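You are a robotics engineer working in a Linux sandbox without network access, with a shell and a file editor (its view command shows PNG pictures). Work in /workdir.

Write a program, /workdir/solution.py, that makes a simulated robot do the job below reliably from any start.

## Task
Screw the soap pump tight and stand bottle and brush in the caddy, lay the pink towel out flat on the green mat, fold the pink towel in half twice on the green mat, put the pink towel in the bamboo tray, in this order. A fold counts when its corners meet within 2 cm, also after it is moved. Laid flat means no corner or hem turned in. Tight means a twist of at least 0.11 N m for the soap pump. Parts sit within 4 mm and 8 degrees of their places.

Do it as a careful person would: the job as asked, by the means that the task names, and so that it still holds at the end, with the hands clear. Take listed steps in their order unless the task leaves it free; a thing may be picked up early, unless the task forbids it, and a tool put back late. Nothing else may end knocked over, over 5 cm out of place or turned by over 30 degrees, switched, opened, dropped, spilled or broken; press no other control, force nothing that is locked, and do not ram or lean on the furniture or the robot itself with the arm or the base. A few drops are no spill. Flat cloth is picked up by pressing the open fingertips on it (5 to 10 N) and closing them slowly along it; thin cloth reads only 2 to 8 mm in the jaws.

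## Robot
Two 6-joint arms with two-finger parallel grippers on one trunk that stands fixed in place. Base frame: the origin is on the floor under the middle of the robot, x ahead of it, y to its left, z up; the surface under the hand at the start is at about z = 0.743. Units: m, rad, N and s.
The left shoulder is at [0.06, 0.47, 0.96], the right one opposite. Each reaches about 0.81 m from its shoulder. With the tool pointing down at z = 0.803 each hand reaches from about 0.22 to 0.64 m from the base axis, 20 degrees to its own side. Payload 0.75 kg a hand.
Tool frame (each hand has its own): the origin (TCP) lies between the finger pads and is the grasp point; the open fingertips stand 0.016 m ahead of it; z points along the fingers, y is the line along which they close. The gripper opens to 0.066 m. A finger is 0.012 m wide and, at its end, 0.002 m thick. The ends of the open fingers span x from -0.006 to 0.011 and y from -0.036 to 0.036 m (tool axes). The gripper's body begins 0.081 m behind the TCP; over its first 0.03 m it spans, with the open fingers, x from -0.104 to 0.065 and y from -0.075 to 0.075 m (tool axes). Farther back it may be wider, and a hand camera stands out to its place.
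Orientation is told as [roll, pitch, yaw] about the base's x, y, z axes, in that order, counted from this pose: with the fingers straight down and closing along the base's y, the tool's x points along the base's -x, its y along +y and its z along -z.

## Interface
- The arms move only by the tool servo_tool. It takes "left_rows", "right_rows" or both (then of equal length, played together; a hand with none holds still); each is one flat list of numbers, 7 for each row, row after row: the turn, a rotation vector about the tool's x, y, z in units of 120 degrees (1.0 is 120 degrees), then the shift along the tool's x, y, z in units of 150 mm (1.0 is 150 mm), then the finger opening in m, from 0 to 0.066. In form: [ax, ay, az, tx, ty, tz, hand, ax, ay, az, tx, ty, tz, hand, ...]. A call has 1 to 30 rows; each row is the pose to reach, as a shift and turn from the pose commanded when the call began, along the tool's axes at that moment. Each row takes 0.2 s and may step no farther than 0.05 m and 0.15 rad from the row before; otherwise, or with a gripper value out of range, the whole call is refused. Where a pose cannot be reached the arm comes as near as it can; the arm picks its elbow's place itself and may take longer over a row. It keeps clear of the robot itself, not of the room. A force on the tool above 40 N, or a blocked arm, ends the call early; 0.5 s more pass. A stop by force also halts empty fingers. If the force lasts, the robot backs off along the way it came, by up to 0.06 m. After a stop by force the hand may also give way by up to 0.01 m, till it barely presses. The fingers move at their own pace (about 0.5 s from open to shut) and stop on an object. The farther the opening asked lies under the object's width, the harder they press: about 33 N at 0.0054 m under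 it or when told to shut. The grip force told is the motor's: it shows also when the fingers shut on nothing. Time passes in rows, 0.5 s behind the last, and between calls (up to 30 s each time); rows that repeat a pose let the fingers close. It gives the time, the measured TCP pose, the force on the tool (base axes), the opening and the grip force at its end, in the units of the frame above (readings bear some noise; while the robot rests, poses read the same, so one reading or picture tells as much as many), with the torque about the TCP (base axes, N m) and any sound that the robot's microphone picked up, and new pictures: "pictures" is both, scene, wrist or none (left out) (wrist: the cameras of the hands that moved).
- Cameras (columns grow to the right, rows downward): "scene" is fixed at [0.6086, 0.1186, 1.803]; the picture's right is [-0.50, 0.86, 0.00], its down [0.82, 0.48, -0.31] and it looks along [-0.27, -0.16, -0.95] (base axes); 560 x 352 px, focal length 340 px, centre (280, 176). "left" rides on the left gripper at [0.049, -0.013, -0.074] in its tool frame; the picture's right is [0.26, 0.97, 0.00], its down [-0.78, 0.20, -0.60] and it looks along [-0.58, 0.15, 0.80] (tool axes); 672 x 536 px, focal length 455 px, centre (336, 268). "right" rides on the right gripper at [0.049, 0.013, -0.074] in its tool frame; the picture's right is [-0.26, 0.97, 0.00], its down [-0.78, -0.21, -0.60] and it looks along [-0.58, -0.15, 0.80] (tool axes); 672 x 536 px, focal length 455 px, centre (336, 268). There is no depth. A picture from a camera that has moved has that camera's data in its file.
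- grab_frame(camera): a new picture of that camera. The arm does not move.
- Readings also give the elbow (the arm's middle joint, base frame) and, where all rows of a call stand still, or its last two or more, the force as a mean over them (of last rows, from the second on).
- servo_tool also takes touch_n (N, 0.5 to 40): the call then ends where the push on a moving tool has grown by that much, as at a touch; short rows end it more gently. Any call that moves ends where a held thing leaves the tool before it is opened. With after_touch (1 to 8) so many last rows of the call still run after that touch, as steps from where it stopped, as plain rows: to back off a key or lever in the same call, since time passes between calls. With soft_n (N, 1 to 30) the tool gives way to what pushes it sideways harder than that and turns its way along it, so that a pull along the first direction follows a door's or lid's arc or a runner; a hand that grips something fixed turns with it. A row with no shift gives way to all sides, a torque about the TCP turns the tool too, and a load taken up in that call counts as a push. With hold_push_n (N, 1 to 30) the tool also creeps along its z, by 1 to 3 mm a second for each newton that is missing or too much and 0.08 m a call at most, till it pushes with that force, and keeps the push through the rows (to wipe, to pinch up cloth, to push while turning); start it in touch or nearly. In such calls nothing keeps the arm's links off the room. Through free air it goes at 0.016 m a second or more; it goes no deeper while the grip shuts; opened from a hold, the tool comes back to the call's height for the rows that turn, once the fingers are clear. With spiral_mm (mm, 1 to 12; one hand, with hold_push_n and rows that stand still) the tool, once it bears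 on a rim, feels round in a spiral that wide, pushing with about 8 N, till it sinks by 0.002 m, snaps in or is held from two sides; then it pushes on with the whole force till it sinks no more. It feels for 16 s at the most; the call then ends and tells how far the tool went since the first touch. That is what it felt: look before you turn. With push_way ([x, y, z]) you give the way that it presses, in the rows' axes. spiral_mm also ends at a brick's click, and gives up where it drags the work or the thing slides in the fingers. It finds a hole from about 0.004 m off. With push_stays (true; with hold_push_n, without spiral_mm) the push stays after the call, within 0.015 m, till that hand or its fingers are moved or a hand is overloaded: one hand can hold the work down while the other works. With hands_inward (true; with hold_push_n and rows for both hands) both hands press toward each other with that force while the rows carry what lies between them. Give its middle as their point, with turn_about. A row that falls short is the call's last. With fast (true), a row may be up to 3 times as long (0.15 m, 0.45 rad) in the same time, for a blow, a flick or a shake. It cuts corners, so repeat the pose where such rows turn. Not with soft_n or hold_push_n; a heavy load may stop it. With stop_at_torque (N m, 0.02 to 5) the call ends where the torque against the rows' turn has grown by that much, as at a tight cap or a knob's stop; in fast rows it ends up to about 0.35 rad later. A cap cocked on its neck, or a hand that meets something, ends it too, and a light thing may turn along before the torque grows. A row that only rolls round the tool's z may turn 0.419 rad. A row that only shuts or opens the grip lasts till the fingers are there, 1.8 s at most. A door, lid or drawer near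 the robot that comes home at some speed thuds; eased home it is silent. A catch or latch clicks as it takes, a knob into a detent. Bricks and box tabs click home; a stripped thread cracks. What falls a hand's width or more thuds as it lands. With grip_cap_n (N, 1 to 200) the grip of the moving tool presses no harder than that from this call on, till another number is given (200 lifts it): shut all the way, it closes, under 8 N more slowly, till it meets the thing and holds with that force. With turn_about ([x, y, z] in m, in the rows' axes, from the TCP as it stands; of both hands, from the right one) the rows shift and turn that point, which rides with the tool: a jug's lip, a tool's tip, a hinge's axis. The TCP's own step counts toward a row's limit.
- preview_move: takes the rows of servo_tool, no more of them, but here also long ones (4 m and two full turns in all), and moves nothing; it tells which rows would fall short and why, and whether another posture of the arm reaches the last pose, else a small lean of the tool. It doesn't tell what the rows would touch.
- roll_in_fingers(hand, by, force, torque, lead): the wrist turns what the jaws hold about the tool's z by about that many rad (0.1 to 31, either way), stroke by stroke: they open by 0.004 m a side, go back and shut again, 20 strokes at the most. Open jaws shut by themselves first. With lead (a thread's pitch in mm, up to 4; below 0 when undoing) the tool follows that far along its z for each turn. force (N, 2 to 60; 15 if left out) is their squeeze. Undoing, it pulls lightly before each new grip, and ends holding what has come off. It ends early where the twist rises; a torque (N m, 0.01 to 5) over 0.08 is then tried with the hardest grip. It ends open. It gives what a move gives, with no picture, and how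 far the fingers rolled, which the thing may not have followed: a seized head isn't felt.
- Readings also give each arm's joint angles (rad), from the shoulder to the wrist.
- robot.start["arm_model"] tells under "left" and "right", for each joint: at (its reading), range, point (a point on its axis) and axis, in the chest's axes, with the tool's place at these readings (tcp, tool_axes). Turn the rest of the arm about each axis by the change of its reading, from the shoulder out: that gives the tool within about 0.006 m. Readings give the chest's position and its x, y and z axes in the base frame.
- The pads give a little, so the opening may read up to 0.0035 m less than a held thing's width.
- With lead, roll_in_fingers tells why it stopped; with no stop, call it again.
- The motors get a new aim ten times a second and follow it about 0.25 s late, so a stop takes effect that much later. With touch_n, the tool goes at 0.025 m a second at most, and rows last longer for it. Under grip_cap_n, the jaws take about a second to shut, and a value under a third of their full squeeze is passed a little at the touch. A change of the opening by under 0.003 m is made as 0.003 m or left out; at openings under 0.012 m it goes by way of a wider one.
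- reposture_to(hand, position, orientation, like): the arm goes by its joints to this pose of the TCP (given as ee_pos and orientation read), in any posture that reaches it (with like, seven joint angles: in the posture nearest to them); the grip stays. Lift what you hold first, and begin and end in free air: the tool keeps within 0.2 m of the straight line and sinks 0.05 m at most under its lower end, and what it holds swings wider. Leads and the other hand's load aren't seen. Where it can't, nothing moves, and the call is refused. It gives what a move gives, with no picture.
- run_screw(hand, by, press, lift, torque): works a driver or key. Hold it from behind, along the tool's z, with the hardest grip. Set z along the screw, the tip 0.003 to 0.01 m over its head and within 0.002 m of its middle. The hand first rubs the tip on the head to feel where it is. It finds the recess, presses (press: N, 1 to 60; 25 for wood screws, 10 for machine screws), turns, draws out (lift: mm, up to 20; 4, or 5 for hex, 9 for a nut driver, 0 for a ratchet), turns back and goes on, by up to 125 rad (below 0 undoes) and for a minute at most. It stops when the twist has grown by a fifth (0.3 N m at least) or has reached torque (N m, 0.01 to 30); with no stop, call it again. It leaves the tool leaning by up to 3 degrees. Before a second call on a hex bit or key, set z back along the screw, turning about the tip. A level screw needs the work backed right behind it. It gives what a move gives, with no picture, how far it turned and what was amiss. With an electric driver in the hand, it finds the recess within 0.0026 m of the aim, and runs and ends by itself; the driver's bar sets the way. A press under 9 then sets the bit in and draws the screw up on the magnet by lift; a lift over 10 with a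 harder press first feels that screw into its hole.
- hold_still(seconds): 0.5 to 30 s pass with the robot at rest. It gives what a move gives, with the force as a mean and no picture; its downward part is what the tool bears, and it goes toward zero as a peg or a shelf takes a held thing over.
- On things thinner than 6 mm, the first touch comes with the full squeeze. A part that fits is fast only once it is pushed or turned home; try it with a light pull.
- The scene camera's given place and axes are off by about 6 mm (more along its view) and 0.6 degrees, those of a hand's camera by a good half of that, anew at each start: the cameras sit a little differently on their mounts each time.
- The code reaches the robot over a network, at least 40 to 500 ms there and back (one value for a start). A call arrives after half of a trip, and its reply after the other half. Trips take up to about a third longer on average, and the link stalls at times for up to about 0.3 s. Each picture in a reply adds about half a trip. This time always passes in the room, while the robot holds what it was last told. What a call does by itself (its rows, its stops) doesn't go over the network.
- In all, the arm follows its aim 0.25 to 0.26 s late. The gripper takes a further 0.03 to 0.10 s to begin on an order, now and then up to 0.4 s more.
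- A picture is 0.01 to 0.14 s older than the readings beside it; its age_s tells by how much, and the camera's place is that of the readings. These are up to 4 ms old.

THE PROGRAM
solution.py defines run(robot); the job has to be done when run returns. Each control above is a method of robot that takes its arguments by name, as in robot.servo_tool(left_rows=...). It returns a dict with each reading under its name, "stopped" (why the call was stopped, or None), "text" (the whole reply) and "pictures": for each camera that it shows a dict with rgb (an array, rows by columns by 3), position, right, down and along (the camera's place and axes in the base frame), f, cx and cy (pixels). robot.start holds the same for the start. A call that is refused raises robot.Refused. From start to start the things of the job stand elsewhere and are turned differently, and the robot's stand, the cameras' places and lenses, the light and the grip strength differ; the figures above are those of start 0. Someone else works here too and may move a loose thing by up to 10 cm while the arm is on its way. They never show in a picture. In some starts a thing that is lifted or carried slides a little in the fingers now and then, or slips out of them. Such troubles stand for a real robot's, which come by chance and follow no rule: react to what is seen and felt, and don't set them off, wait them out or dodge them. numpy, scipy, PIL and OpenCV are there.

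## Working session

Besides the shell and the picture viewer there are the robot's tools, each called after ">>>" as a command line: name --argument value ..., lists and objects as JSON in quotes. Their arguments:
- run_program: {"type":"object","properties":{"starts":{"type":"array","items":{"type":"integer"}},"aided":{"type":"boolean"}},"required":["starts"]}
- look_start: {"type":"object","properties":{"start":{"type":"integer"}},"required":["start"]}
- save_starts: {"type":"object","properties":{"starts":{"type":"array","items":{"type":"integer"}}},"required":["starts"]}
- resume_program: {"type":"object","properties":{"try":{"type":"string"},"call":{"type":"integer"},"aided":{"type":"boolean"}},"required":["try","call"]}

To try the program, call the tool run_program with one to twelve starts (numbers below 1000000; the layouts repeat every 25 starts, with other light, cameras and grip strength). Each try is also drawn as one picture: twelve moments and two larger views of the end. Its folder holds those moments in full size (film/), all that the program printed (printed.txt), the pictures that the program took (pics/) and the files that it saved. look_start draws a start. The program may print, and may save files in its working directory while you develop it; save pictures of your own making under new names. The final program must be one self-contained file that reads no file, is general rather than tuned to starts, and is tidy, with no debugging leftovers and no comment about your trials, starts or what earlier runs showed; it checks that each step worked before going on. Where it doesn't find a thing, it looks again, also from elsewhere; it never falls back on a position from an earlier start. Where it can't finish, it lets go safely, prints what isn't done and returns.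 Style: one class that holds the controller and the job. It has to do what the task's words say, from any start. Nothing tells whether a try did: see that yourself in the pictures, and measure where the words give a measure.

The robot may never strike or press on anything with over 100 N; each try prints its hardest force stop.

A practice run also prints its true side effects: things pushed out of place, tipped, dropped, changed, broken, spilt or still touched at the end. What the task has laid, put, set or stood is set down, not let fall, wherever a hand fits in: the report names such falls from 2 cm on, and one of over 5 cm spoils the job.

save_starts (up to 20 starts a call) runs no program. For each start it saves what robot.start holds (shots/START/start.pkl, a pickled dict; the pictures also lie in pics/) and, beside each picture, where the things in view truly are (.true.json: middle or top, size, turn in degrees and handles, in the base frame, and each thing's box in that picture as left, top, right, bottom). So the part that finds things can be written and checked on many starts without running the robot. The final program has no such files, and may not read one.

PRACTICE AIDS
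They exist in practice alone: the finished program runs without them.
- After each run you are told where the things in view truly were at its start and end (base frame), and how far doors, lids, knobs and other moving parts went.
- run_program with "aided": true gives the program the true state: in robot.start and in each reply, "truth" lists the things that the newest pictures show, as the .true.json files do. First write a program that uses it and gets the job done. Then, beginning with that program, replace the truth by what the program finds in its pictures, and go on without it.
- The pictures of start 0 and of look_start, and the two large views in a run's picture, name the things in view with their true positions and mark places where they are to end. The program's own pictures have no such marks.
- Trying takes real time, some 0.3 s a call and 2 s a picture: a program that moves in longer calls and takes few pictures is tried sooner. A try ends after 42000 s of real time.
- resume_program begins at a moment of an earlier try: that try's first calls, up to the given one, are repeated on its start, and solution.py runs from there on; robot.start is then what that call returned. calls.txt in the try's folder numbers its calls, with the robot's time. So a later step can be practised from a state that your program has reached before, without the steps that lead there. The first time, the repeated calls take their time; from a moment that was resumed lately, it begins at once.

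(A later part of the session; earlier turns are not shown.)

```bash
cd /workdir/dev; cat src/a_head.py src/b_things.py
```

```text
"""Screws the pump on the soap bottle, fills the caddy, then spreads, folds and stows the towel."""
from types import SimpleNamespace

import cv2
import numpy as np
from scipy.ndimage import binary_fill_holes, gaussian_filter1d, map_coordinates
from scipy.optimize import least_squares
from scipy.spatial.transform import Rotation

HANDS = ("left", "right")
SIDE = {"left": 1.0, "right": -1.0}
UP = np.array([0.0, 0.0, 1.0])
DOWNWARD = np.diag([-1.0, 1.0, -1.0])
OPEN = 0.066
TIP = 0.0165                # fingertips ahead of the TCP
PAD_X = 0.0025              # middle of the pads along the tool's x
TABLE_Z, MAT_Z = 0.740, 0.743
MAT_HALF = np.array([0.185, 0.26])
TOWEL = np.array([0.297, 0.435])
LAYER = 0.006               # thickness of the towel
INSET = 0.018               # of a grip from the corner of the towel
FINGERTIP = np.array([0.0035, 0.0, TIP])
PRESS = 0.005               # aiming this far under a surface presses it with about 7 N
SAFE_Z = 0.94               # above everything on the table
PLATFORM_X, PLATFORM_Z = 0.175, 0.84
BASE_RADIUS = 0.1           # kept free round each shoulder
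CELL = 0.002                # of the map of the table
GRID = np.stack(np.meshgrid(np.arange(0.17, 0.87, CELL), np.arange(-0.64, 0.46, CELL), 0.0, indexing="ij"), -1)[:, :, 0]

# Straight edges of a finger as the hand's camera sees them (tool axes, y counted from the pad).
FINGER_EDGES = np.array([[[-1.25, 0.0, 16.5], [-21.7, 5.67, -40.0]],
                         [[-1.25, 0.0, 16.5], [2.8, 0.0, 16.7]],
                         [[8.42, 2.24, 16.9], [16.0, 17.8, -20.0]]]) / 1000
# Joint angles from which a hand's camera sees several edges of the mat.
SURVEY_POSTURES = np.array([[1.0, -0.3, 2.3, 0.0, 0.5, 2.0], [0.3, 0.6, 0.8, 0.9, 1.6, 1.5],
                            [1.1, -0.3, 2.3, -0.8, 1.0, 0.0], [0.0, 0.5, 1.4, 0.6, 1.9, -1.1],
                            [0.1, -0.7, 2.5, 0.5, 0.7, -2.6]])
PARK_POSTURE = np.array([-0.5, -0.45, 1.95, 0.0, 1.55, 0.0])
# Spots on the mat that suit the arms' reach: for the bottle, and for the pump lying and standing.
BOTTLE_SPOT, LYING_SPOT, STANDING_SPOT = np.array([[0.31, 0.03, MAT_Z], [0.33, 0.195, MAT_Z], [0.45, 0.11, MAT_Z]])


class Failure(Exception):
    """A step of the job could not be done."""


# ---------------------------------------------------------------- geometry

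def turn(vector):
    return cv2.Rodrigues(np.asarray(vector, float))[0]


def turn_of(matrix):
    return Rotation.from_matrix(matrix).as_rotvec()


def turn_between(first, second):
    axis = np.cross(first, second)
    return unit(axis) * np.arctan2(norm(axis), first @ second)


def resampled(rows, count):
    """So many rows in even steps along these, without the first."""
    times = np.linspace(0, len(rows) - 1, count + 1)[1:]
    return np.array([np.interp(times, np.arange(len(rows)), column) for column in rows.T]).T


def about_z(angle):
    c, s = np.cos(angle), np.sin(angle)
    return np.array([[c, -s, 0], [s, c, 0], [0, 0, 1]])


def about_y(angle):
    c, s = np.cos(angle), np.sin(angle)
    return np.array([[c, 0, s], [0, 1, 0], [-s, 0, c]])


def norm(vector):
    return np.linalg.norm(vector, axis=-1)


def unit(vector):
    return vector / (norm(vector)[..., None] + 1e-12)


def wrap(angle, period=2 * np.pi):
    return (angle + period / 2) % period - period / 2


def heading(vector):
    return np.arctan2(vector[1], vector[0])


def level(angle):
    return np.array([np.cos(angle), np.sin(angle), 0.0])


def at_height(point, z):
    return np.array([point[0], point[1], z])


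def tool_axes(yaw, lean=0.0, toward=None):
    """Fingers down and turned by yaw, then swung by lean toward a heading (default: the yaw)."""
    toward = yaw if toward is None else toward
    return turn(lean * level(toward - np.pi / 2)) @ about_z(yaw) @ DOWNWARD


def arm_links(model, chest):
    """Link lengths and joint senses of an arm, from the robot's own description."""
    points, axes, angles = np.array(model["point"]), np.array(model["axis"]), np.array(model["at"])
    upper, fore, hand = points[3] - points[1], points[5] - points[3], model["tcp"] - points[5]
    sense = np.sign([axes[0, 2], 1, 1, axes[4] @ fore, 1, axes[6] @ hand])
    bend = np.arctan2(upper @ level(angles[0] * sense[0]), upper[2]) - angles[1]
    return SimpleNamespace(shoulder=points[1] + chest, upper=norm(upper), bend=bend, fore=norm(fore),
                           hand=norm(hand), sense=sense, limits=np.delete(model["range"], 2, 0))


def arm_points(links, joints):
    """Elbow, wrist, TCP and tool axes at these joint angles."""
    a = joints * links.sense
    waist = about_z(a[0])
    elbow = links.shoulder + links.upper * (waist @ about_y(a[1] + links.bend))[:, 2]
    forearm = waist @ about_y(a[1] + a[2])
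    wrist = elbow + links.fore * forearm[:, 2]
    axes = forearm @ about_z(a[3]) @ about_y(a[4]) @ about_z(a[5])
    return elbow, wrist, wrist + links.hand * axes[:, 2], axes


def forward(links, joints):
    return arm_points(links, joints)[2:]


def inverse(links, position, axes, near, margin=0.0):
    """The joint angles nearest to `near` that give this pose; None where there are none."""
    reach = position - links.hand * axes[:, 2] - links.shoulder
    radius, span = np.hypot(reach[0], reach[1]), norm(reach)
    cosine = (links.upper ** 2 + span ** 2 - links.fore ** 2) / (2 * links.upper * span)
    if abs(cosine) > 1:
        return None
    upper = np.arctan2(radius, reach[2]) - np.arccos(cosine)
    fore = np.arctan2(radius - links.upper * np.sin(upper), reach[2] - links.upper * np.cos(upper))
    rest = (about_z(heading(reach)) @ about_y(fore)).T @ axes
    options = []
    for flip in (1, -1):
        roll = np.arctan2(flip * rest[1, 2], flip * rest[0, 2])
        pitch = flip * np.arccos(np.clip(rest[2, 2], -1, 1))
        spin = heading(((about_z(roll) @ about_y(pitch)).T @ rest)[:, 0])
        joints = links.sense * [heading(reach), upper - links.bend, fore - upper + links.bend, roll, pitch, spin]
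        if np.all(joints > links.limits[:, 0] + margin) and np.all(joints < links.limits[:, 1] - margin):
            options.append(joints)
    return min(options, key=lambda joints: norm(joints - near), default=None)


def sag_and_friction(links, joints):
    """How far each soft joint hangs from its command, and half the width of its friction band."""
    elbow, wrist, tcp, _ = arm_points(links, joints)
    out = level(joints[0] * links.sense[0])
    r_elbow, r_wrist, r_tcp = ((point - links.shoulder) @ out for point in (elbow, wrist, tcp))
    on_shoulder = 7.6 * r_elbow + 7.6 * r_wrist + 3.9 * r_tcp
    on_elbow = 7.6 * (r_wrist - r_elbow) + 3.9 * (r_tcp - r_elbow)
    sag = np.array([0, 3.4 * on_shoulder, 1.5 * on_elbow, 0, 0, 0])
    band = np.array([3, 3 + 2.2 * abs(on_shoulder), 5 + 2 * abs(on_elbow), 4, 6, 4])
    return sag / 1000, band / 1000


# ---------------------------------------------------------------- pictures

def project(view, points):
    local = (points - view.position) @ view.axes
    return local[..., :2] / np.maximum(local[..., 2:], 1e-3) * view.f + view.centre


def rays(view, pixels):
    flat = (np.asarray(pixels, float) - view.centre) / view.f
    return np.concatenate([flat, np.ones(flat.shape[:-1] + (1,))], -1) @ view.axes.T


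def on_plane(view, pixels, z):
    ray = rays(view, pixels)
    return view.position + ray * ((z - view.position[2]) / np.minimum(ray[..., 2:], -1e-3))


def shifted(view, change):
    """The view with its camera moved and turned by a small change (base axes)."""
    return SimpleNamespace(**{**vars(view), "position": view.position + change[:3],
                              "axes": turn(change[3:6]) @ view.axes})


def sample(image, pixels):
    where = [pixels[..., 1], pixels[..., 0]]
    if image.ndim == 2:
        return map_coordinates(image, where, order=1, mode="nearest")
    return np.stack([map_coordinates(plane, where, order=1, mode="nearest") for plane in np.moveaxis(image, 2, 0)], -1)


def within(image, pixels, border=2):
    return np.all((pixels >= border) & (pixels <= np.array(image.shape[1::-1]) - 1 - border), axis=-1)


def colours(rgb, white=1.0, blur=0.8):
    """Brightness, redness and blueness (both as logarithms against green) of a picture."""
    image = (cv2.GaussianBlur(rgb.astype(np.float32), (0, 0), blur) + 2) / np.float32(white)
    return image[..., 1], np.log(image[..., 0] / image[..., 1]), np.log(image[..., 2] / image[..., 1])


def opened(mask, size):
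    return cv2.morphologyEx(mask.astype(np.uint8), cv2.MORPH_OPEN, np.ones((size, size), np.uint8))


def blobs(mask, least):
    """The connected parts of a mask with at least so many pixels, the largest first."""
    count, labels, stats, _ = cv2.connectedComponentsWithStats(mask.astype(np.uint8))
    order = sorted(range(1, count), key=lambda k: -stats[k, cv2.CC_STAT_AREA])
    return [labels == k for k in order if stats[k, cv2.CC_STAT_AREA] >= least]


def outline(mask):
    contours = cv2.findContours(mask.astype(np.uint8), cv2.RETR_EXTERNAL, cv2.CHAIN_APPROX_NONE)[0]
    return max(contours, key=len)[:, 0].astype(float)


def peak_places(profiles):
    """For each row, where its highest value lies, to a fraction of a sample."""
    best = np.clip(np.argmax(profiles, 1), 1, profiles.shape[1] - 2)
    before, top, after = (profiles[np.arange(len(best)), best + k] for k in (-1, 0, 1))
    return best + np.clip(0.5 * (before - after) / np.minimum(before - 2 * top + after, -1e-9), -1, 1)


def green_mask(rgb):
    bright, red, blue = colours(rgb, blur=1.0)
    return opened((red + blue < -0.28) & (red < -0.08) & (red > -0.55) & (blue < -0.04) & (bright > 28), 5)


def mat_border(rgb, reach):
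    """Pixels on the border between the green mat and the table, and the table's colour there."""
    image = cv2.GaussianBlur(rgb.astype(np.float32), (0, 0), 1.0) + 2
    steps = np.linspace(-reach, reach, 21)
    pixels, table = [np.zeros((0, 2))], [np.zeros((0, 3))]
    for part in blobs(green_mask(rgb), 1500):
        border = gaussian_filter1d(outline(part), 3, axis=0, mode="wrap")
        normal = unit(np.roll(border, -3, 0) - np.roll(border, 3, 0))[::5, ::-1] * [-1, 1]
        lines = border[::5, None] + normal[:, None] * steps[:, None]
        seen = sample(image, lines)
        inner, outer = seen[:, :3, 0].mean(1), seen[:, -4:].mean(1)
        good = within(rgb, lines).all(1) & (outer[:, 0] > 1.6 * inner) & (outer.max(1) < 1.3 * outer.min(1))
        place = (peak_places(np.gradient(seen[..., 0], axis=1)) - 10) * reach / 10
        pixels.append((border[::5] + normal * place[:, None])[good])
        table.append(outer[good])
    return np.vstack(pixels), np.vstack(table)


def mat_corners(mat):
    flat = np.array([[-1, -1], [1, -1], [1, 1], [-1, 1]]) * MAT_HALF @ about_z(mat[2])[:2, :2].T + mat[:2]
    return np.c_[flat, np.full(4, MAT_Z)]


def border_misfit(view, pixels, mat):
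    """Distance in pixels from each border pixel to the nearest edge of the mat."""
    corners = mat_corners(mat) - view.position
    planes = np.cross(corners, np.roll(corners, -1, 0))
    misfit = rays(view, pixels) @ (planes / norm((planes @ view.axes)[:, :2])[:, None]).T * view.f
    return misfit[np.arange(len(misfit)), np.argmin(np.abs(misfit), 1)]


def finger_edges(opening):
    edges = FINGER_EDGES + [0, opening / 2, 0]
    return np.vstack([edges, edges * [1, -1, 1]])


def fit_mount(camera, image):
    """Corrects a hand camera's place in the tool frame from the open fingers' outline in a picture."""
    edges, change = finger_edges(OPEN), np.zeros(6)
    which = np.repeat(np.arange(6), [40, 8, 40] * 2)
    along = np.concatenate([np.linspace(0.1, 1, 40), np.linspace(0.3, 1.6, 8), np.linspace(0.1, 1, 40)] * 2)
    points = edges[which, 0] + (edges[which, 1] - edges[which, 0]) * along[:, None]
    inside = np.array([[0.004, sign * (OPEN / 2 + 0.003), -0.005] for sign in np.repeat([1, -1], 3)])

    def lines(view):
        ends = project(view, edges)
        normal = unit(ends[:, 1] - ends[:, 0])[:, ::-1] * [-1, 1]
        return ends[:, 0], normal * np.sign(np.sum((ends[:, 0] - project(view, inside)) * normal, 1))[:, None]

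    for reach in (50, 20, 6, 3):
        view = shifted(camera, change)
        steps = np.arange(-reach, reach + 0.1, 0.5)
        start, normal = project(view, points), lines(view)[1][which]
        across = start[:, None] + normal[:, None] * steps[:, None]
        seen = sample(image, across)
        rise = np.gradient(np.log(seen + 10) if reach > 6 else seen, axis=1)
        good = within(image, start, 8) & (seen[:, -1] > 1.3 * seen.min(1))
        found = start + normal * (peak_places(rise) * 0.5 - reach)[:, None]

        def misfit(x):
            origin, outward = lines(shifted(camera, x))
            distance = np.sum((found - origin[which]) * outward[which], 1)
            return np.r_[distance[good], x / ([0.006] * 3 + [0.008] * 3)]

        change = least_squares(misfit, change, loss="soft_l1" if reach > 6 else "cauchy",
                               f_scale=max(reach / 20, 0.5), x_scale=0.002).x
    return shifted(camera, change)


# ---------------------------------------------------------------- the small things in pictures

def lathed(*rings, middle=(0.0, 0.0)):
    """Points of a convex round body, from rings of (radius, height) in millimetres."""
    around = np.array([level(angle) for angle in np.linspace(0, 2 * np.pi, 24, endpoint=False)])
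    return np.vstack([radius * around + [*middle, height] for radius, height in rings]) / 1000


def rounded_box(half_x, half_y, radius, bottom, top, x=0.0):
    return np.vstack([lathed((radius, bottom), (radius, top), middle=(x + i * (half_x - radius), k * (half_y - radius)))
                      for i in (-1, 1) for k in (-1, 1)])


def black(bright, red, blue):
    neutral = (np.abs(red) < 0.14) & (np.abs(red + blue - 0.04) < 0.2)
    return [neutral & (bright < limit) for limit in (0.3, 0.4, 0.5, 0.62, 0.76, 0.92)]


def slate(bright, red, blue):
    neutral = (np.abs(red) < 0.16) & (np.abs(red + blue - 0.06) < 0.18)
    return [neutral & (bright * np.exp(4 * (red - blue)) < limit) for limit in (0.36, 0.45, 0.55, 0.66, 0.78, 0.92)]


def amber(bright, red, blue):
    return [(red - blue > 2 * limit) & (red > limit) & (blue < -0.03) & (bright < 0.9) for limit in (0.13, 0.2, 0.28)]


def wooden(bright, red, blue):
    return [(red - blue > limit) & (red > 0.08) & (red < 0.34) & (red + blue < 0) & (bright > 0.45) for limit in (0.3, 0.42)]


def resting(height, tilt, roll, count, period=2 * np.pi):
    """The poses in which a thing can rest on the table, turned in so many steps."""
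    return [(height * UP, about_z(period * k / count) @ about_y(tilt) @ about_z(roll)) for k in range(count)]


def shape_of(name, parts, masks, contrast, poses, columns, width=0.0, bulk=(), holes=(), cover=()):
    """A thing as convex parts, with how its colour stands out and the poses in which it rests.

    Columns (middle, radius) enclose it; bulk is more of it in other colours; cover may hide the parts."""
    return SimpleNamespace(name=name, parts=parts, masks=masks, contrast=contrast, poses=poses, columns=columns,
                           width=width, bulk=list(bulk), holes=holes, cover=cover, middle=np.vstack(parts).mean(0))


SHOULDER = lathed((25, 69), (25, 78), (22.8, 85.5), (17.2, 90.5), (12, 94))
BOTTLE = shape_of("soap bottle", [SHOULDER, lathed((10, 90), (10, 108))], amber, [0.8, -1, -0.2], resting(0, 0, 0, 1),
                  [([0, 0, 0.082], 0.026)], 0.049, [lathed((26, 0), (26, 85), (12, 108))])
DISPENSER = shape_of("soap bottle with its pump", [SHOULDER], amber, BOTTLE.contrast, BOTTLE.poses,
                     [([0, 0, 0.112], 0.028)], 0.031, BOTTLE.bulk + [lathed((17, 90), (17, 140))],
                     cover=[lathed((17, 93), (17, 116), (11, 138))])
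BRUSH = shape_of("brush", [lathed((18.5, 22), (18.5, 34)), lathed((8, 36), (13.5, 48), (15, 56), (13.4, 62), (7, 66))],
                 wooden, [1, 0, -1], resting(0, 0, 0, 1), [([0, 0, 0.047], 0.02)], 0.029, [lathed((20, 0), (20, 34))])
PUMP = shape_of("soap pump", [lathed((15.7, 0), (15.7, 17), (13.5, 21)), lathed((4.5, 20), (4.5, 36)),
                              lathed((9.7, 33.7), (9.7, 42.8)), rounded_box(13.4, 3, 1, 36.8, 41.8, 13.4)],
                black, [0, -1, 0], resting(0, 0, 0, 12) + resting(0.0195, 1.79, 1.32, 18) + resting(0.0195, 1.79, -1.32, 18),
                [([0, 0, 0.012], 0.02), ([0.012, 0, 0.035], 0.016)], 0.031)
ROUND_PUMP = shape_of("pump without its nozzle", PUMP.parts[:-1], black, PUMP.contrast, [], [])
CADDY = shape_of("caddy", [rounded_box(68, 34, 12, 0, 34)], slate, [-2.2, 0, 1.2], resting(0, 0, 0, 15, np.pi),
                 [([x, 0, -0.004], 0.04) for x in (-0.036, 0, 0.036)],
                 holes=[lathed((26, 33.5), middle=(30, 0)), lathed((20, 33.5), middle=(-36, 0))])
IN_HOLE = [lathed((26.5, 30), (26.5, 93), (17, 102), (17, 124), (11, 146), middle=(30, 0))]
FILLED = shape_of("caddy with the bottle", CADDY.parts, slate, CADDY.contrast, resting(0, 0, 0, 30),
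                  CADDY.columns + [([0.03, 0, 0.12], 0.028)], bulk=IN_HOLE, holes=CADDY.holes[1:], cover=IN_HOLE)
TRAY = shape_of("tray", [rounded_box(145, 105, 4, 0, 22)], wooden, [1, 0, -1], resting(0, 0, 0, 18, np.pi), [])
SHAPES = {shape.name: shape for shape in (CADDY, FILLED, BOTTLE, DISPENSER, BRUSH, PUMP, TRAY)}
HOLES = {DISPENSER.name: np.array([0.030, 0, 0.034]), BRUSH.name: np.array([-0.036, 0, 0.034])}
NECK = np.array([0, 0, 0.108])
SCREWED = np.array([0, 0, 0.096])   # the pump's lower rim over the bottle's foot
COLLAR_GRIP = 0.0215        # of the TCP over the pump's lower rim
# How far a fit may stray from a pose (shift and turn): seen from afar, from close by, and in the fingers.
ON_TABLE = np.array([0.008, 0.008, 0.0008, 0.003, 0.003, 0.2])
CLOSE_BY = np.array([0.008, 0.008, 0.004, 0.003, 0.003, 0.1])
IN_HAND = np.array([0.003, 0.003, 0.003, 0.006, 0.006, 0.06])


def placed(pose, points):
    return pose[0] + points @ pose[1].T


def in_frame(frame, pose):
    return (pose[0] - frame[0]) @ frame[1], frame[1].T @ pose[1]


def compose(frame, pose):
    return placed(frame, pose[0]), frame[1] @ pose[1]


def alike(first, second, distance, angle):
    return norm(first[0] - second[0]) < distance and norm(turn_of(first[1].T @ second[1])) < angle


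def gripper_points(opening):
    """Points on the fingers, the body and the camera of a gripper (tool axes)."""
    fingers = [[x, side * (opening / 2 + y), TIP - h] for h in np.arange(0, 0.095, 0.012) for side in (1, -1)
               for x in (-0.003 - 0.37 * h, 0.009 + 0.2 * h) for y in (0, 0.002 + 0.42 * h)]
    body = [[x, y, z] for x in np.linspace(-0.104, 0.065, 8) for y in np.linspace(-0.075, 0.075, 7) for z in (-0.081, -0.13)]
    return np.array(fingers + body + [[x, y, -0.062] for x in (0.04, 0.065) for y in (-0.03, 0, 0.03)])


def hulls(view, parts):
    """For each convex part, the points that make its outline in a picture, and their pixels."""
    for part in parts:
        pixels = project(view, part).astype(np.float32)
        order = cv2.convexHull(pixels, returnPoints=False)[:, 0]
        yield part[order], pixels[order]


def silhouette(view, parts):
    mask = np.zeros(view.rgb.shape[:2], np.uint8)
    for _, pixels in hulls(view, parts):
        cv2.fillConvexPoly(mask, np.int32(np.clip(pixels, -2000, 2000) * 8), 1, shift=3)
    return mask > 0


def contour(view, parts):
    """Points along the outline of a body, and the outward direction of each in the picture."""
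    shapes, points, normals = list(hulls(view, parts)), [], []
    for corners, pixels in shapes:
        corners, pixels = np.vstack([corners, corners[:1]]), np.vstack([pixels, pixels[:1]])
        steps = np.diff(pixels, axis=0)
        marks = np.r_[0, np.cumsum(norm(steps))]
        along = np.arange(0.5, marks[-1], max(2.5, marks[-1] / 120))
        edge = np.searchsorted(marks, along) - 1
        spots = corners[edge] + (corners[edge + 1] - corners[edge]) * ((along - marks[edge]) / norm(steps)[edge])[:, None]
        outward = unit(steps[edge])[:, ::-1] * [1, -1]
        free = [all(cv2.pointPolygonTest(hull, tuple(pixel), False) < 0 for _, hull in shapes)
                for pixel in project(view, spots) + 2 * outward]
        points.append(spots[free])
        normals.append(outward[free])
    return np.vstack(points), np.vstack(normals)


def fit_outline(view, shape, pose, spread, hidden=False, reach=0.008):
    """Moves a shape's pose until its outline lies on the edges in a picture.

    Returns the pose and the share of the visible outline that met an edge."""
    image = np.log(cv2.GaussianBlur(view.rgb.astype(np.float32), (0, 0), 0.8) + 8) @ np.float32(shape.contrast)
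    hidden = (finger_mask(view) | hidden | silhouette(view, [placed(pose, part) for part in shape.cover])).astype(np.float32)
    centre, axes, change = placed(pose, shape.middle), pose[1], np.zeros(6)

    def moved(x):
        turned = turn(x[3:]) @ axes
        return centre + x[:3] - turned @ shape.middle, turned

    for reach in np.maximum(np.array([reach, reach / 2, 0.002, 0.001]) * view.f / norm(centre - view.position), 2):
        groups = [shape.parts] + [[hole] for hole in shape.holes]
        points, normals = map(np.vstack, zip(*(contour(view, [placed(pose, part) for part in group]) for group in groups)))
        pixels, steps = project(view, points), np.arange(-reach - 1, reach + 1.1, 0.5)
        across = pixels[:, None] + normals[:, None] * steps[:, None]
        fall = -(np.gradient(sample(image, across), axis=1) * (sample(hidden, across) == 0))[:, 1:-1]
        visible = within(image, pixels, 4) & (sample(hidden, pixels) == 0)
        good = visible & (fall.max(1) > 0.015)
        found = pixels + normals * (steps[1] + 0.5 * peak_places(fall))[:, None]
        local = (points - pose[0]) @ pose[1]

        def misfit(x):
            return np.sum((project(view, placed(moved(x), local)) - found) * normals, 1)[good]

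        def robust(x):
            values = 3 * misfit(x) / reach
            return np.r_[5 * x / spread, np.sign(values) * reach / 3 * np.sqrt(np.log1p(values ** 2))]

        change = least_squares(robust, change, x_scale=spread, max_nfev=12).x
        pose = moved(change)
    return pose, np.sum(np.abs(misfit(change)) < reach) / max(visible.sum(), 0.3 * len(points))


def ground_height(mat, point):
    return MAT_Z if np.all(np.abs(((point - at_height(mat, 0)) @ about_z(mat[2]))[:2]) < MAT_HALF) else TABLE_Z


def centroid(mask):
    moments = cv2.moments(mask.view(np.uint8), True)
    return np.array([moments["m10"], moments["m01"]]) / max(moments["m00"], 1)


def showing(view, shape, pose):
    """The pixels in which a thing shows its own colour."""
    parts, cover = (silhouette(view, [placed(pose, part) for part in group]) for group in (shape.parts, shape.cover))
    return parts & ~cover


def match_blob(view, shape, blob, visible, mat):
    """The resting poses that put a thing's silhouette on a blob, each after its overlap with it."""
    middle, pixel, area = shape.middle, centroid(blob), np.count_nonzero(blob)
    options = []
    for origin, axes in shape.poses:
        height = placed((origin, axes), middle)[2]
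        height += ground_height(mat, on_plane(view, pixel, TABLE_Z + height))
        spot = on_plane(view, pixel, height)
        drawn = showing(view, shape, (spot - axes @ middle, axes)) & visible
        if not (0.2 < spot[0] < 0.84 and (-0.6 if shape is TRAY else -0.27) < spot[1] < 0.62 and 0.4 < np.count_nonzero(drawn) / area < 2.5):
            break
        pose = on_plane(view, 2 * pixel - centroid(drawn), height) - axes @ middle, axes
        drawn = showing(view, shape, pose) & visible
        options.append((np.count_nonzero(drawn & blob) / np.count_nonzero(drawn | blob), pose))
    return options


def find(view, shape, mat, hidden=False):
    """The pose of a thing that rests on the table in a picture, or None."""
    visible, options = ~(finger_mask(view) | hidden), []
    bright, red, blue = colours(view.rgb, view.white, 0.7)
    for mask in shape.masks(bright, red, blue):
        for blob in blobs(opened(mask & visible, 3 if view.name == "scene" else 5), 25)[:12]:
            blob = silhouette_of(blob)
            if shape.masks is not amber or np.median(red[blob]) > 0.3:
                options += match_blob(view, shape, blob, visible, mat)
    ranked, options = sorted(options, key=lambda option: -option[0]), []
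    for overlap, pose in ranked:
        if overlap > 0.55 and len(options) < 4 and not any(alike(pose, other, 0.004, 0.4) for _, other in options):
            options.append((overlap, pose))
    if shape is CADDY:
        options += [(overlap, (pose[0], pose[1] @ about_z(np.pi))) for overlap, pose in options]
    fits = [(overlap, *fit_outline(view, shape, pose, ON_TABLE, hidden)) for overlap, pose in options]
    _, pose, quality = max(fits, key=lambda fit: fit[0] + 2 * fit[2], default=(0, None, 0))
    return pose if quality > 0.6 else None


def silhouette_of(blob):
    return cv2.fillPoly(np.zeros(blob.shape, np.uint8), [np.int32(outline(blob))], 1) > 0


def facing_nozzle(view, foot):
    """The axes of an upright pump, from where the colour of its head reaches out beyond its round parts."""
    foot = fit_outline(view, ROUND_PUMP, (foot, np.eye(3)), CLOSE_BY / 2, reach=0.004)[0][0]
    bright, red, blue = colours(view.rgb, view.white)
    image = np.dstack([np.log(bright), 4 * red, 4 * blue])
    difference = image - np.median(sample(image, project(view, foot + lathed((5, 42.8)))), 0)
    body = silhouette(view, [foot + part * [1.13, 1.13, 1] for part in ROUND_PUMP.parts + [lathed((15.7, -4), (15.7, 0))]])
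    likeness = np.clip(0.6 - norm(np.maximum(difference, [0, -9, -9])), -0.1, 0.3) * ~(finger_mask(view) | body)
    frames = [about_z(angle) for angle in np.radians(np.arange(0, 360, 8))]
    scores = [likeness[silhouette(view, [placed((foot, axes), PUMP.parts[-1])])].sum() for axes in frames]
    return frames[np.argmax(gaussian_filter1d(scores, 1.0, mode="wrap"))]
```

```bash
cd /workdir/dev; cat src/c_cloth.py src/j_motion.py
```

```text
# ---------------------------------------------------------------- the towel in pictures

def finger_mask(view):
    """The part of a hand camera's picture that its own fingers hide."""
    mask = np.zeros(view.rgb.shape[:2], np.uint8)
    if view.name != "scene":
        for edges in finger_edges(view.opening).reshape(2, 3, 2, 3):
            ends = project(view.mount, edges)
            far = ends[:, 0] + 2000 * unit(ends[:, 1] - ends[:, 0])
            cv2.fillConvexPoly(mask, cv2.convexHull(np.int32([ends[0, 0], ends[2, 0], far[0], far[2]])), 1)
    return cv2.dilate(mask, np.ones((13, 13), np.uint8)) > 0


def pink_mask(view):
    bright, red, blue = colours(view.rgb, view.white)
    pink = (red > 0.12) & (red + blue > 0.14) & (blue > -0.12) & (bright * np.expm1(red) > 0.05)
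    return (opened(pink, 3) > 0) & ~finger_mask(view)


def cloth_map(views, z):
    """Two maps of the table: where the towel is, and where it surely is not. Later views overrule earlier ones."""
    cloth, bare = np.zeros((2,) + GRID.shape[:2], bool)
    for view in views:
        pixels = project(view, GRID + z * UP)
        pink = pink_mask(view)
        bright = colours(view.rgb, view.white)[0]
        clear = ((green_mask(view.rgb) > 0) | (bright > 0.5)) & ~finger_mask(view)
        known = cv2.morphologyEx((clear | pink).astype(np.uint8), cv2.MORPH_CLOSE, np.ones((7, 7), np.uint8))
        known = within(pink, pixels) & (sample(known.astype(np.float32), pixels) > 0.99)
        pink = sample(pink.astype(np.float32), pixels) > 0.5
        cloth, bare = np.where(known, pink, cloth), np.where(known, ~pink, bare)
    parts = blobs(cloth, 150)
    if not parts:
        raise Failure("the towel is not in view")
    return binary_fill_holes(parts[0]), bare


def cloth_tip(cloth, direction, near=None):
    """The point of the cloth that lies farthest in a direction, and the way from it into the cloth."""
    points = GRID[cloth]
    if near is not None:
        points = points[norm(points[:, :2] - near[:2]) < 0.06]
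    if len(points) < 50:
        raise Failure("the towel's corner is not in view")
    for _ in range(2):
        tip = points[np.argsort(points @ direction)[-3:]].mean(0)
        direction = unit(tip - points[norm(points - tip) < 0.035].mean(0))
        points = points[norm(points - tip) < 0.05]
    return tip, -direction


def edge_strength(view, start, direction, z):
    """How clearly an edge runs across the cloth from a point, about in a direction."""
    image = np.log(cv2.GaussianBlur(view.rgb.sum(2, dtype=np.float32), (0, 0), 0.6) + 10)
    inside = cv2.erode(pink_mask(view).astype(np.uint8), np.ones((5, 5), np.uint8)).astype(np.float32)
    best = 0.0
    for angle in heading(direction) + np.radians(np.arange(-14, 15, 2)):
        pixels = project(view, at_height(start, z) + np.arange(0.015, 0.1, 0.002)[:, None, None] * level(angle)
                         + np.arange(-0.016, 0.0161, 0.002)[:, None] * level(angle + np.pi / 2))
        weight = sample(inside, pixels).min(1)
        best = max(best, np.ptp(np.diff(sample(image, pixels), axis=1).T @ weight / (weight.sum() + 3)))
    return best


def top_flap(view, middle):
    """Of a towel laid down by two opposite corners: the side on which the upper flap's tip lies, and that tip.

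    The upper flap's edge runs on across the lower one from the notch between the two tips."""
    cloth = cloth_map([view], MAT_Z + LAYER)[0]
    tips = {hand: cloth_tip(cloth & (SIDE[hand] * (GRID[..., 1] - middle) > 0), level(np.pi - 0.35 * SIDE[hand]))[0]
            for hand in HANDS}
    rim = GRID[tuple(np.int32(outline(cloth)).T[::-1])]
    span = tips["left"] - tips["right"]
    share, depth = (rim - tips["right"]) @ span / (span @ span), (rim - tips["right"]) @ np.cross(unit(span), UP)
    notch = rim[np.argmax(np.where((share > 0.2) & (share < 0.8) & (depth < 0.11), depth, -1))]
    hand = max(HANDS, key=lambda hand: edge_strength(view, notch, notch - tips[hand], MAT_Z + LAYER))
    return hand, tips[hand]


def sheet_of(cloth):
    """The smallest rectangle round the cloth: its pose and size, and the cloth's own corners in it."""
    points = GRID[cloth] + MAT_Z * UP
    axes = about_z(wrap(np.radians(cv2.minAreaRect(np.float32(points[:, :2]))[2]), np.pi / 2))
    local = points @ axes
    low, high = np.percentile(local, [0.5, 99.5], axis=0)
    corners = {(i, k): points[np.argsort(local @ [i, k, 0])[-3:]].mean(0) for i in (-1, 1) for k in (-1, 1)}
    return SimpleNamespace(middle=axes @ (low + high) / 2, axes=axes, size=(high - low)[:2] / 0.99 + CELL,
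                           corners=corners, points=points, area=len(points) * CELL ** 2)


def corner_angle(sheet, corner):
    """The angle between the cloth's two edges at a corner."""
    distance = norm(sheet.points - sheet.corners[corner])
    return np.sum((distance > 0.04) & (distance < 0.08)) * CELL ** 2 / ((0.08 ** 2 - 0.04 ** 2) / 2)


def has_open_edge(sheet, side):
    """Whether a whole long edge with two free corners lies on the near (-1) or far (1) side."""
    length = norm(sheet.corners[side, 1] - sheet.corners[side, -1])
    return abs(length - TOWEL[1] + 0.015) < 0.035 and all(1.25 < corner_angle(sheet, (side, k)) < 2.0 for k in (-1, 1))


def lies_flat(sheet):
    """Whether the cloth shows the towel's full size, with four sharp corners."""
    gaps = [norm(corner - sheet.middle - sheet.axes @ [i * TOWEL[0] / 2, k * TOWEL[1] / 2, 0])
            for (i, k), corner in sheet.corners.items()]
    return sheet.area > 0.975 * TOWEL.prod() and max(gaps) < 0.016


def corner_near(cloth, guess, ways):
    """Where two edges of the cloth, which face these two ways, meet near a guess."""
    local, place = (GRID[cloth] - guess) @ np.transpose(ways), np.zeros(2)
    for k in (0, 1, 0, 1):
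        band = (np.abs(local[:, 1 - k] - place[1 - k] + 0.028) < 0.02) & (np.abs(local[:, k]) < 0.03)
        place[k] = np.count_nonzero(band) * CELL ** 2 / 0.04 - 0.03
    return guess + place @ ways


def lowest_ray(view):
    """The line of sight to the lowest point of the hanging towel."""
    parts = blobs(pink_mask(view), 500)
    if not parts:
        raise Failure("the towel slipped from the fingers")
    ray = unit(rays(view, outline(parts[0])))
    return view.position, unit(ray[np.argsort(ray[:, 2])[:8]].mean(0))


def hanging_middle(view, tip, way, height):
    """The hanging towel's tip, shifted across a way of approach toward the middle of the cloth within a height over it."""
    ray = rays(view, np.argwhere(pink_mask(view))[::7, ::-1])
    offsets = view.position + ray * ((tip - view.position) @ way / (ray @ way))[:, None] - tip
    across = np.cross(way, UP)
    aside = np.r_[0, offsets[(offsets[:, 2] < height) & (norm(offsets) < 0.07)] @ across]
    return tip + np.clip(aside.mean(), -0.016, 0.016) * across


def meeting_point(lines, weights):
    """The point nearest to several lines, each given as (origin, direction)."""
    across = [weight * (np.eye(3) - np.outer(way, way)) for (_, way), weight in zip(lines, weights)]
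    return np.linalg.solve(sum(across), sum(matrix @ origin for matrix, (origin, _) in zip(across, lines)))
class Job:
    """The controller of both arms, and the steps of the job."""

    def __init__(self, robot):
        self.robot = robot
        self.reading = robot.start
        self.arm = {hand: self.describe_arm(hand) for hand in HANDS}
        self.white = {}
        self.scene_error = np.zeros(6)
        self.mat = None
        self.things = {}
        self.held = None
        self.cargo = None

    def describe_arm(self, hand):
        start, side = self.robot.start, SIDE[hand]
        links = arm_links(start["arm_model"][hand], np.array(start["chest position"]))
        joints = np.delete(start[hand + "_joint angles"], 2)
        right, along = unit(np.array([0.2558 * side, 0.9667, 0])), unit(np.array([-0.577, 0.1526 * side, 0.8024]))
        picture = start["pictures"][hand]
        camera = SimpleNamespace(position=np.array([0.0485, -0.013 * side, -0.074]),
                                 axes=np.c_[right, np.cross(along, right), along], f=picture["f"],
                                 centre=np.array([picture["cx"], picture["cy"]]) - 0.5)
        return SimpleNamespace(links=links, camera=camera, offset=np.zeros(6), goal=joints, command=joints,
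                               way=np.zeros(6), bias=np.zeros((2, 6)), sure=False, opening=start[hand + "_grip_width"])

    # ------------------------------------------------------------ where the arms are

    def read_joints(self, hand):
        """Joint angles as the motors tell them, refined by the more finely resolved pose reading."""
        rough = np.delete(self.reading[hand + "_joint angles"], 2)
        axes = Rotation.from_euler("xyz", self.reading[hand + "_orientation"]).as_matrix() @ DOWNWARD
        fine = inverse(self.arm[hand].links, np.array(self.reading[hand + "_ee_pos"]), axes, rough, -0.1)
        return fine if fine is not None and np.abs(fine - rough).max() < 0.006 else rough

    def joints(self, hand):
        return self.read_joints(hand) + self.arm[hand].offset

    def pose(self, hand):
        return forward(self.arm[hand].links, self.joints(hand))

    def goal(self, hand):
        return forward(self.arm[hand].links, self.arm[hand].goal)

    def width(self, hand):
        return self.reading[hand + "_grip_width"]

    def solve(self, hand, position, axes, near=None, margin=0.11):
        arm = self.arm[hand]
        return inverse(arm.links, position, axes, arm.goal if near is None else near, margin)

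    def outward(self, hand, point):
        return heading(point - self.arm[hand].links.shoulder)

    def within_reach(self, hand, position, axes):
        links = self.arm[hand].links
        slack = links.upper + links.fore - norm(position - links.hand * axes[:, 2] - links.shoulder)
        return slack > 0.015 and self.solve(hand, position, axes) is not None

    # ------------------------------------------------------------ moving

    def line(self, hand, position, axes=None, step=0.035, start=None):
        """Joint angles along a straight line to a pose."""
        joints = self.arm[hand].goal if start is None else start
        origin, first = forward(self.arm[hand].links, joints)
        swing = np.zeros(3) if axes is None else turn_of(axes @ first.T)
        count = 1 + int(max(norm(position - origin) / step, norm(swing) / (3.5 * step)))
        path = []
        for share in np.arange(1, count + 1) / count:
            joints = self.solve(hand, origin + share * (position - origin), turn(share * swing) @ first, joints, 0.06)
            if joints is None:
                raise Failure(f"the {hand} hand cannot reach {np.round(position, 3)}")
            path.append(joints)
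        return path

    def arc(self, hand, joints, step=0.04, start=None):
        """Joint angles along a straight line in joint space."""
        first = self.arm[hand].goal if start is None else start
        poses = [forward(self.arm[hand].links, first + share * (joints - first)) for share in np.linspace(0, 1, 9)]
        pace = max(max(norm(b[0] - a[0]) / step, norm(turn_of(b[1] @ a[1].T)) / (3.4 * step))
                   for a, b in zip(poses, poses[1:]))
        count = 1 + int(max(8 * pace, np.abs(joints - first).max() / 0.25))
        return list(first + np.arange(1, count + 1)[:, None] / count * (joints - first))

    def commands(self, hand, path):
        """The joint commands that make the sagging, sticking joints follow a path."""
        arm = self.arm[hand]
        previous, way, result = self.joints(hand), arm.way, []
        for joints in path:
            way = np.clip(way + (joints - previous) / 0.004, -1, 1)
            sag, band = sag_and_friction(arm.links, joints)
            bias = arm.bias[0] * (1 - way) / 2 + arm.bias[1] * (1 + way) / 2
            result.append(np.clip(joints - arm.offset - sag + way * band - bias,
                                  arm.links.limits[:, 0] + 0.01, arm.links.limits[:, 1] - 0.01))
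            previous = joints
        arm.way = way
        return result

    def follow(self, paths, openings=None, free=True, **options):
        """Plays joint paths of one or both hands together. Returns why the robot stopped, if it did."""
        count = max(len(path) for path in paths.values())
        tracks = {}
        for hand, path in paths.items():
            arm = self.arm[hand]
            path = list(path) + [path[-1]] * (count - len(path))
            wanted = np.broadcast_to((openings or {}).get(hand, arm.opening), count)
            tracks[hand] = np.c_[[arm.command] + self.commands(hand, path), np.r_[wanted[0], wanted]]
            arm.goal, arm.opening = path[-1], float(wanted[-1])
        stopped = self.play(tracks, **options)
        for hand in paths:
            arm = self.arm[hand]
            if stopped or "hold_push_n" in options or "soft_n" in options:
                arm.goal = self.joints(hand)
            elif free:
                error = np.clip(self.joints(hand) - arm.goal, -0.03, 0.03) * (np.abs(arm.way) == 1)
                arm.bias = np.clip(arm.bias + error * np.where([arm.way < 0, arm.way > 0], 1.0, 0.4), -0.05, 0.05)
        return stopped

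    def play(self, tracks, turn_limit=0.145, **options):
        """Sends tracks of joint commands and openings, split into steps and calls that the robot accepts."""
        pieces = 1
        for hand, track in tracks.items():
            poses = [forward(self.arm[hand].links, row[:6]) for row in track]
            pieces = np.maximum(pieces, [1 + int(max(norm(b[0] - a[0]) / 0.048, norm(turn_of(b[1] @ a[1].T)) / turn_limit))
                                         for a, b in zip(poses, poses[1:])])
        times = np.concatenate([k + np.arange(1, n + 1) / n for k, n in enumerate(pieces)])
        for first in range(0, len(times), 30):
            sent, rows = {}, {}
            for hand, track in tracks.items():
                arm = self.arm[hand]
                sent[hand] = np.array([np.interp(times[first:first + 30], np.arange(len(track)), column)
                                       for column in track.T]).T
                origin, frame = forward(arm.links, arm.command)
                rows[hand + "_rows"] = []
                for row in sent[hand]:
                    position, axes = forward(arm.links, row[:6])
                    rows[hand + "_rows"] += np.r_[turn_of(frame.T @ axes) / np.radians(120),
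                                                  (position - origin) @ frame / 0.15, np.clip(row[6], 0, OPEN)].tolist()
            self.reading = self.robot.servo_tool(**rows, **options)
            stopped = self.reading["stopped"] or ("out of reach" if "out of reach" in self.reading["text"] else None)
            for hand in tracks:
                self.track_command(hand, sent[hand][:, :6], stopped, options)
            if stopped:
                return stopped
        return None

    def track_command(self, hand, sent, stopped, options):
        """Works out what the arm is now commanded to, also where a call ended early or gave way."""
        arm = self.arm[hand]
        yielded = "hold_push_n" in options or "soft_n" in options
        if not stopped and not yielded:
            arm.command = sent[-1]
            return
        joints = self.read_joints(hand)
        neutral = joints - sag_and_friction(arm.links, joints)[0]
        command = sent[-1]
        if stopped:
            track = np.vstack([arm.command, sent])
            dense = np.vstack([np.linspace(a, b, 20) for a, b in zip(track, track[1:])])
            command = dense[np.argmin(norm((dense - neutral) * [1, 1, 1, 0.3, 0.3, 0.3]))]
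        if yielded:
            position, axes = forward(arm.links, neutral)
            position = position + axes[:, 2] * (0.009 + options.get("hold_push_n", 0) / 1400)
            estimate = inverse(arm.links, position, forward(arm.links, command)[1], command, -0.1)
            command = neutral if estimate is None else estimate
        arm.command, arm.way, arm.bias, arm.sure = command, np.zeros(6), arm.bias - arm.bias.mean(0), False

    def resync(self, hand):
        """In free air, makes the arm's command exactly what the controller takes it to be."""
        arm = self.arm[hand]
        position, axes = forward(arm.links, arm.command)
        try:
            self.reading = self.robot.reposture_to(
                hand=hand, position=position.tolist(), like=np.insert(arm.command, 2, 0).tolist(),
                orientation=Rotation.from_matrix(axes @ DOWNWARD).as_euler("xyz").tolist())
        except self.robot.Refused:
            return
        arm.bias, arm.sure = arm.bias - arm.bias.mean(0), True

    def move(self, hand, position, axes=None, opening=None, step=0.035, **options):
        return self.follow({hand: self.line(hand, position, axes, step)},
                           None if opening is None else {hand: opening}, **options)

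    def swing(self, hand, position, axes, opening=None):
        """Goes to a pose through free air by the shortest way of the joints."""
        joints = self.solve(hand, position, axes)
        if joints is None:
            raise Failure(f"the {hand} hand cannot reach {np.round(position, 3)}")
        for _ in range(2):
            stopped = self.follow({hand: self.arc(hand, joints)}, None if opening is None else {hand: opening})
            if self.arm[hand].sure:
                break
            self.resync(hand)
        return stopped

    def travel(self, hand, position, axes, opening=None):
        """Goes to a pose over the top of whatever stands on the table."""
        here, frame = self.goal(hand)
        if norm((position - here)[:2]) < 0.03 and norm(turn_of(axes @ frame.T)) < 0.3 and self.arm[hand].sure:
            return self.move(hand, position, axes, opening)
        if here[2] < SAFE_Z - 0.01:
            self.move(hand, self.pulled_in(hand, at_height(here, SAFE_Z), frame), step=0.045)
        self.swing(hand, self.pulled_in(hand, at_height(position, max(position[2], SAFE_Z)), axes), axes, opening)
        if position[2] < SAFE_Z:
            self.move(hand, position)

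    def pulled_in(self, hand, position, axes):
        """A position, brought nearer to the shoulder if it is out of reach."""
        for pull in np.arange(0, 0.15, 0.005):
            nearer = position - pull * level(self.outward(hand, position))
            if self.within_reach(hand, nearer, axes):
                return nearer
        return position

    def settle(self, hand, sideways=0.001, upright=0.003, tries=6):
        """Nudges the command until the tool really stands at its goal."""
        for _ in range(tries):
            error = self.pose(hand)[0] - self.goal(hand)[0]
            if norm(error[:2]) < sideways and abs(error[2]) < upright:
                return
            self.follow({hand: [self.arm[hand].goal]})

    def set_fingers(self, hand, opening, rows=3, **options):
        """Moves the fingers and leaves the arm's command as it is."""
        arm = self.arm[hand]
        arm.opening = opening
        self.play({hand: np.tile(np.r_[arm.command, opening], (rows + 1, 1))}, **options)
        if "hold_push_n" in options:
            arm.goal = self.joints(hand)
        return self.width(hand)

    def roll(self, hand, angle, pace=0.38, **options):
        """Turns only the last joint, clockwise as the hand sees it. Returns the angle turned, and any stop."""
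        arm = self.arm[hand]
        sense, before = arm.links.sense[5], self.read_joints(hand)[5]
        track = np.tile(np.r_[arm.command, arm.opening], (2 + int(abs(angle) / pace), 1))
        track[:, 5] += np.linspace(0, angle * sense, len(track))
        stopped = self.play({hand: track}, 0.41, **options)
        arm.goal = np.r_[arm.goal[:5], self.joints(hand)[5]]
        return (self.read_joints(hand)[5] - before) * sense, stopped

    def roll_room(self, hand):
        """How far the last joint can still be turned back (negative) and on."""
        arm = self.arm[hand]
        return np.sort((arm.links.limits[5] + [0.12, -0.12] - arm.command[5]) * arm.links.sense[5])

    def park(self, *hands):
        for _ in range(2):
            if not self.follow({hand: self.arc(hand, PARK_POSTURE) for hand in hands}):
                return
            for hand in hands:
                self.resync(hand)

    # ------------------------------------------------------------ cameras

    def hand_view(self, hand, joints):
        camera = self.arm[hand].camera
        position, axes = forward(self.arm[hand].links, joints)
        return SimpleNamespace(position=position + axes @ camera.position, axes=axes @ camera.axes,
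                               f=camera.f, centre=camera.centre, name=hand)

    def look(self, name):
        """A new picture with its camera's corrected place."""
        reply = self.robot.grab_frame(camera=name)
        self.reading = {**self.reading, **reply}
        picture = reply["pictures"][name]
        if name == "scene":
            view = SimpleNamespace(position=np.array(picture["position"]), f=picture["f"], name=name,
                                   axes=np.c_[picture["right"], picture["down"], picture["along"]],
                                   centre=np.array([picture["cx"], picture["cy"]]) - 0.5)
            view = shifted(view, self.scene_error)
        else:
            view = self.hand_view(name, self.joints(name))
            view.opening, view.mount = self.width(name), self.arm[name].camera
        view.rgb, view.white = picture["rgb"], self.white.get(name)
        return view

    def calibrate(self):
        """Finds the mat, the cameras' true places and the joints' zero errors from the mat's edges."""
        for hand in HANDS:
            self.resync(hand)
        self.follow({hand: self.line(hand, at_height(self.goal(hand)[0], 1.05)) for hand in HANDS},
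                    dict.fromkeys(HANDS, OPEN))
        shots = {hand: [] for hand in HANDS}
        for posture in SURVEY_POSTURES:
            self.follow({hand: self.arc(hand, posture) + [posture] for hand in HANDS})
            for hand in HANDS:
                rgb = self.look(hand).rgb
                shots[hand].append((self.read_joints(hand), rgb, *mat_border(rgb, 5)))
        self.park(*HANDS)
        scene = self.look("scene")
        border, table = mat_border(scene.rgb, 3)
        if len(border) < 30:
            raise Failure("the green mat is not in view")
        self.white["scene"] = np.median(table, 0)
        for hand in HANDS:
            table = np.vstack([shot[3] for shot in shots[hand]])
            self.white[hand] = np.median(table, 0)
            mean = np.mean([shot[1][..., 1] for shot in shots[hand]], 0, dtype=np.float32)
            self.arm[hand].camera = fit_mount(self.arm[hand].camera, cv2.GaussianBlur(mean, (0, 0), 1))
        self.fit_arms(shots, scene, border)

    def fit_arms(self, shots, scene, border):
        flat = on_plane(scene, border, MAT_Z)[:, :2]
        middle, size, angle = cv2.minAreaRect(flat.astype(np.float32))
        first = np.r_[middle, wrap(np.radians(angle) + (size[0] > size[1]) * np.pi / 2, np.pi)]
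        cameras = {hand: self.arm[hand].camera for hand in HANDS}
        spread = np.r_[[0.05] * 3, [0.008] * 3, [0.01] * 3,
                       ([0.02, 0.008, 0.008, 0.03, 0.03, 0.04] + [0.0003] * 3 + [0.002] * 3) * 2]

        def misfit(x):
            mat = first + x[:3]
            parts = [x / spread * 3, border_misfit(shifted(scene, x[3:9]), border, mat)]
            for hand, own in zip(HANDS, x[9:].reshape(2, 12)):
                self.arm[hand].camera = shifted(cameras[hand], own[6:])
                parts += [border_misfit(self.hand_view(hand, joints + own[:6]), pixels[::2], mat)
                          for joints, _, pixels, _ in shots[hand]]
            return np.concatenate(parts)

        def robust(x, scale):
            values = misfit(x)
            seen = values[len(x):]
            return np.r_[values[:len(x)], np.sign(seen) * scale * np.sqrt(np.log1p((seen / scale) ** 2))]

        x = np.zeros(len(spread))
        for scale in (20, 5, 1.5):
            x = least_squares(robust, x, args=(scale,), x_scale=spread, max_nfev=12).x
        if np.median(np.abs(misfit(x))) > 1.5:
            raise Failure("the cameras do not agree on where the mat is")
        self.mat, self.scene_error = first + x[:3], x[3:9]
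        for hand, own in zip(HANDS, x[9:].reshape(2, 12)):
            self.arm[hand].offset = own[:6]
            self.arm[hand].goal = self.arm[hand].goal + own[:6]
```

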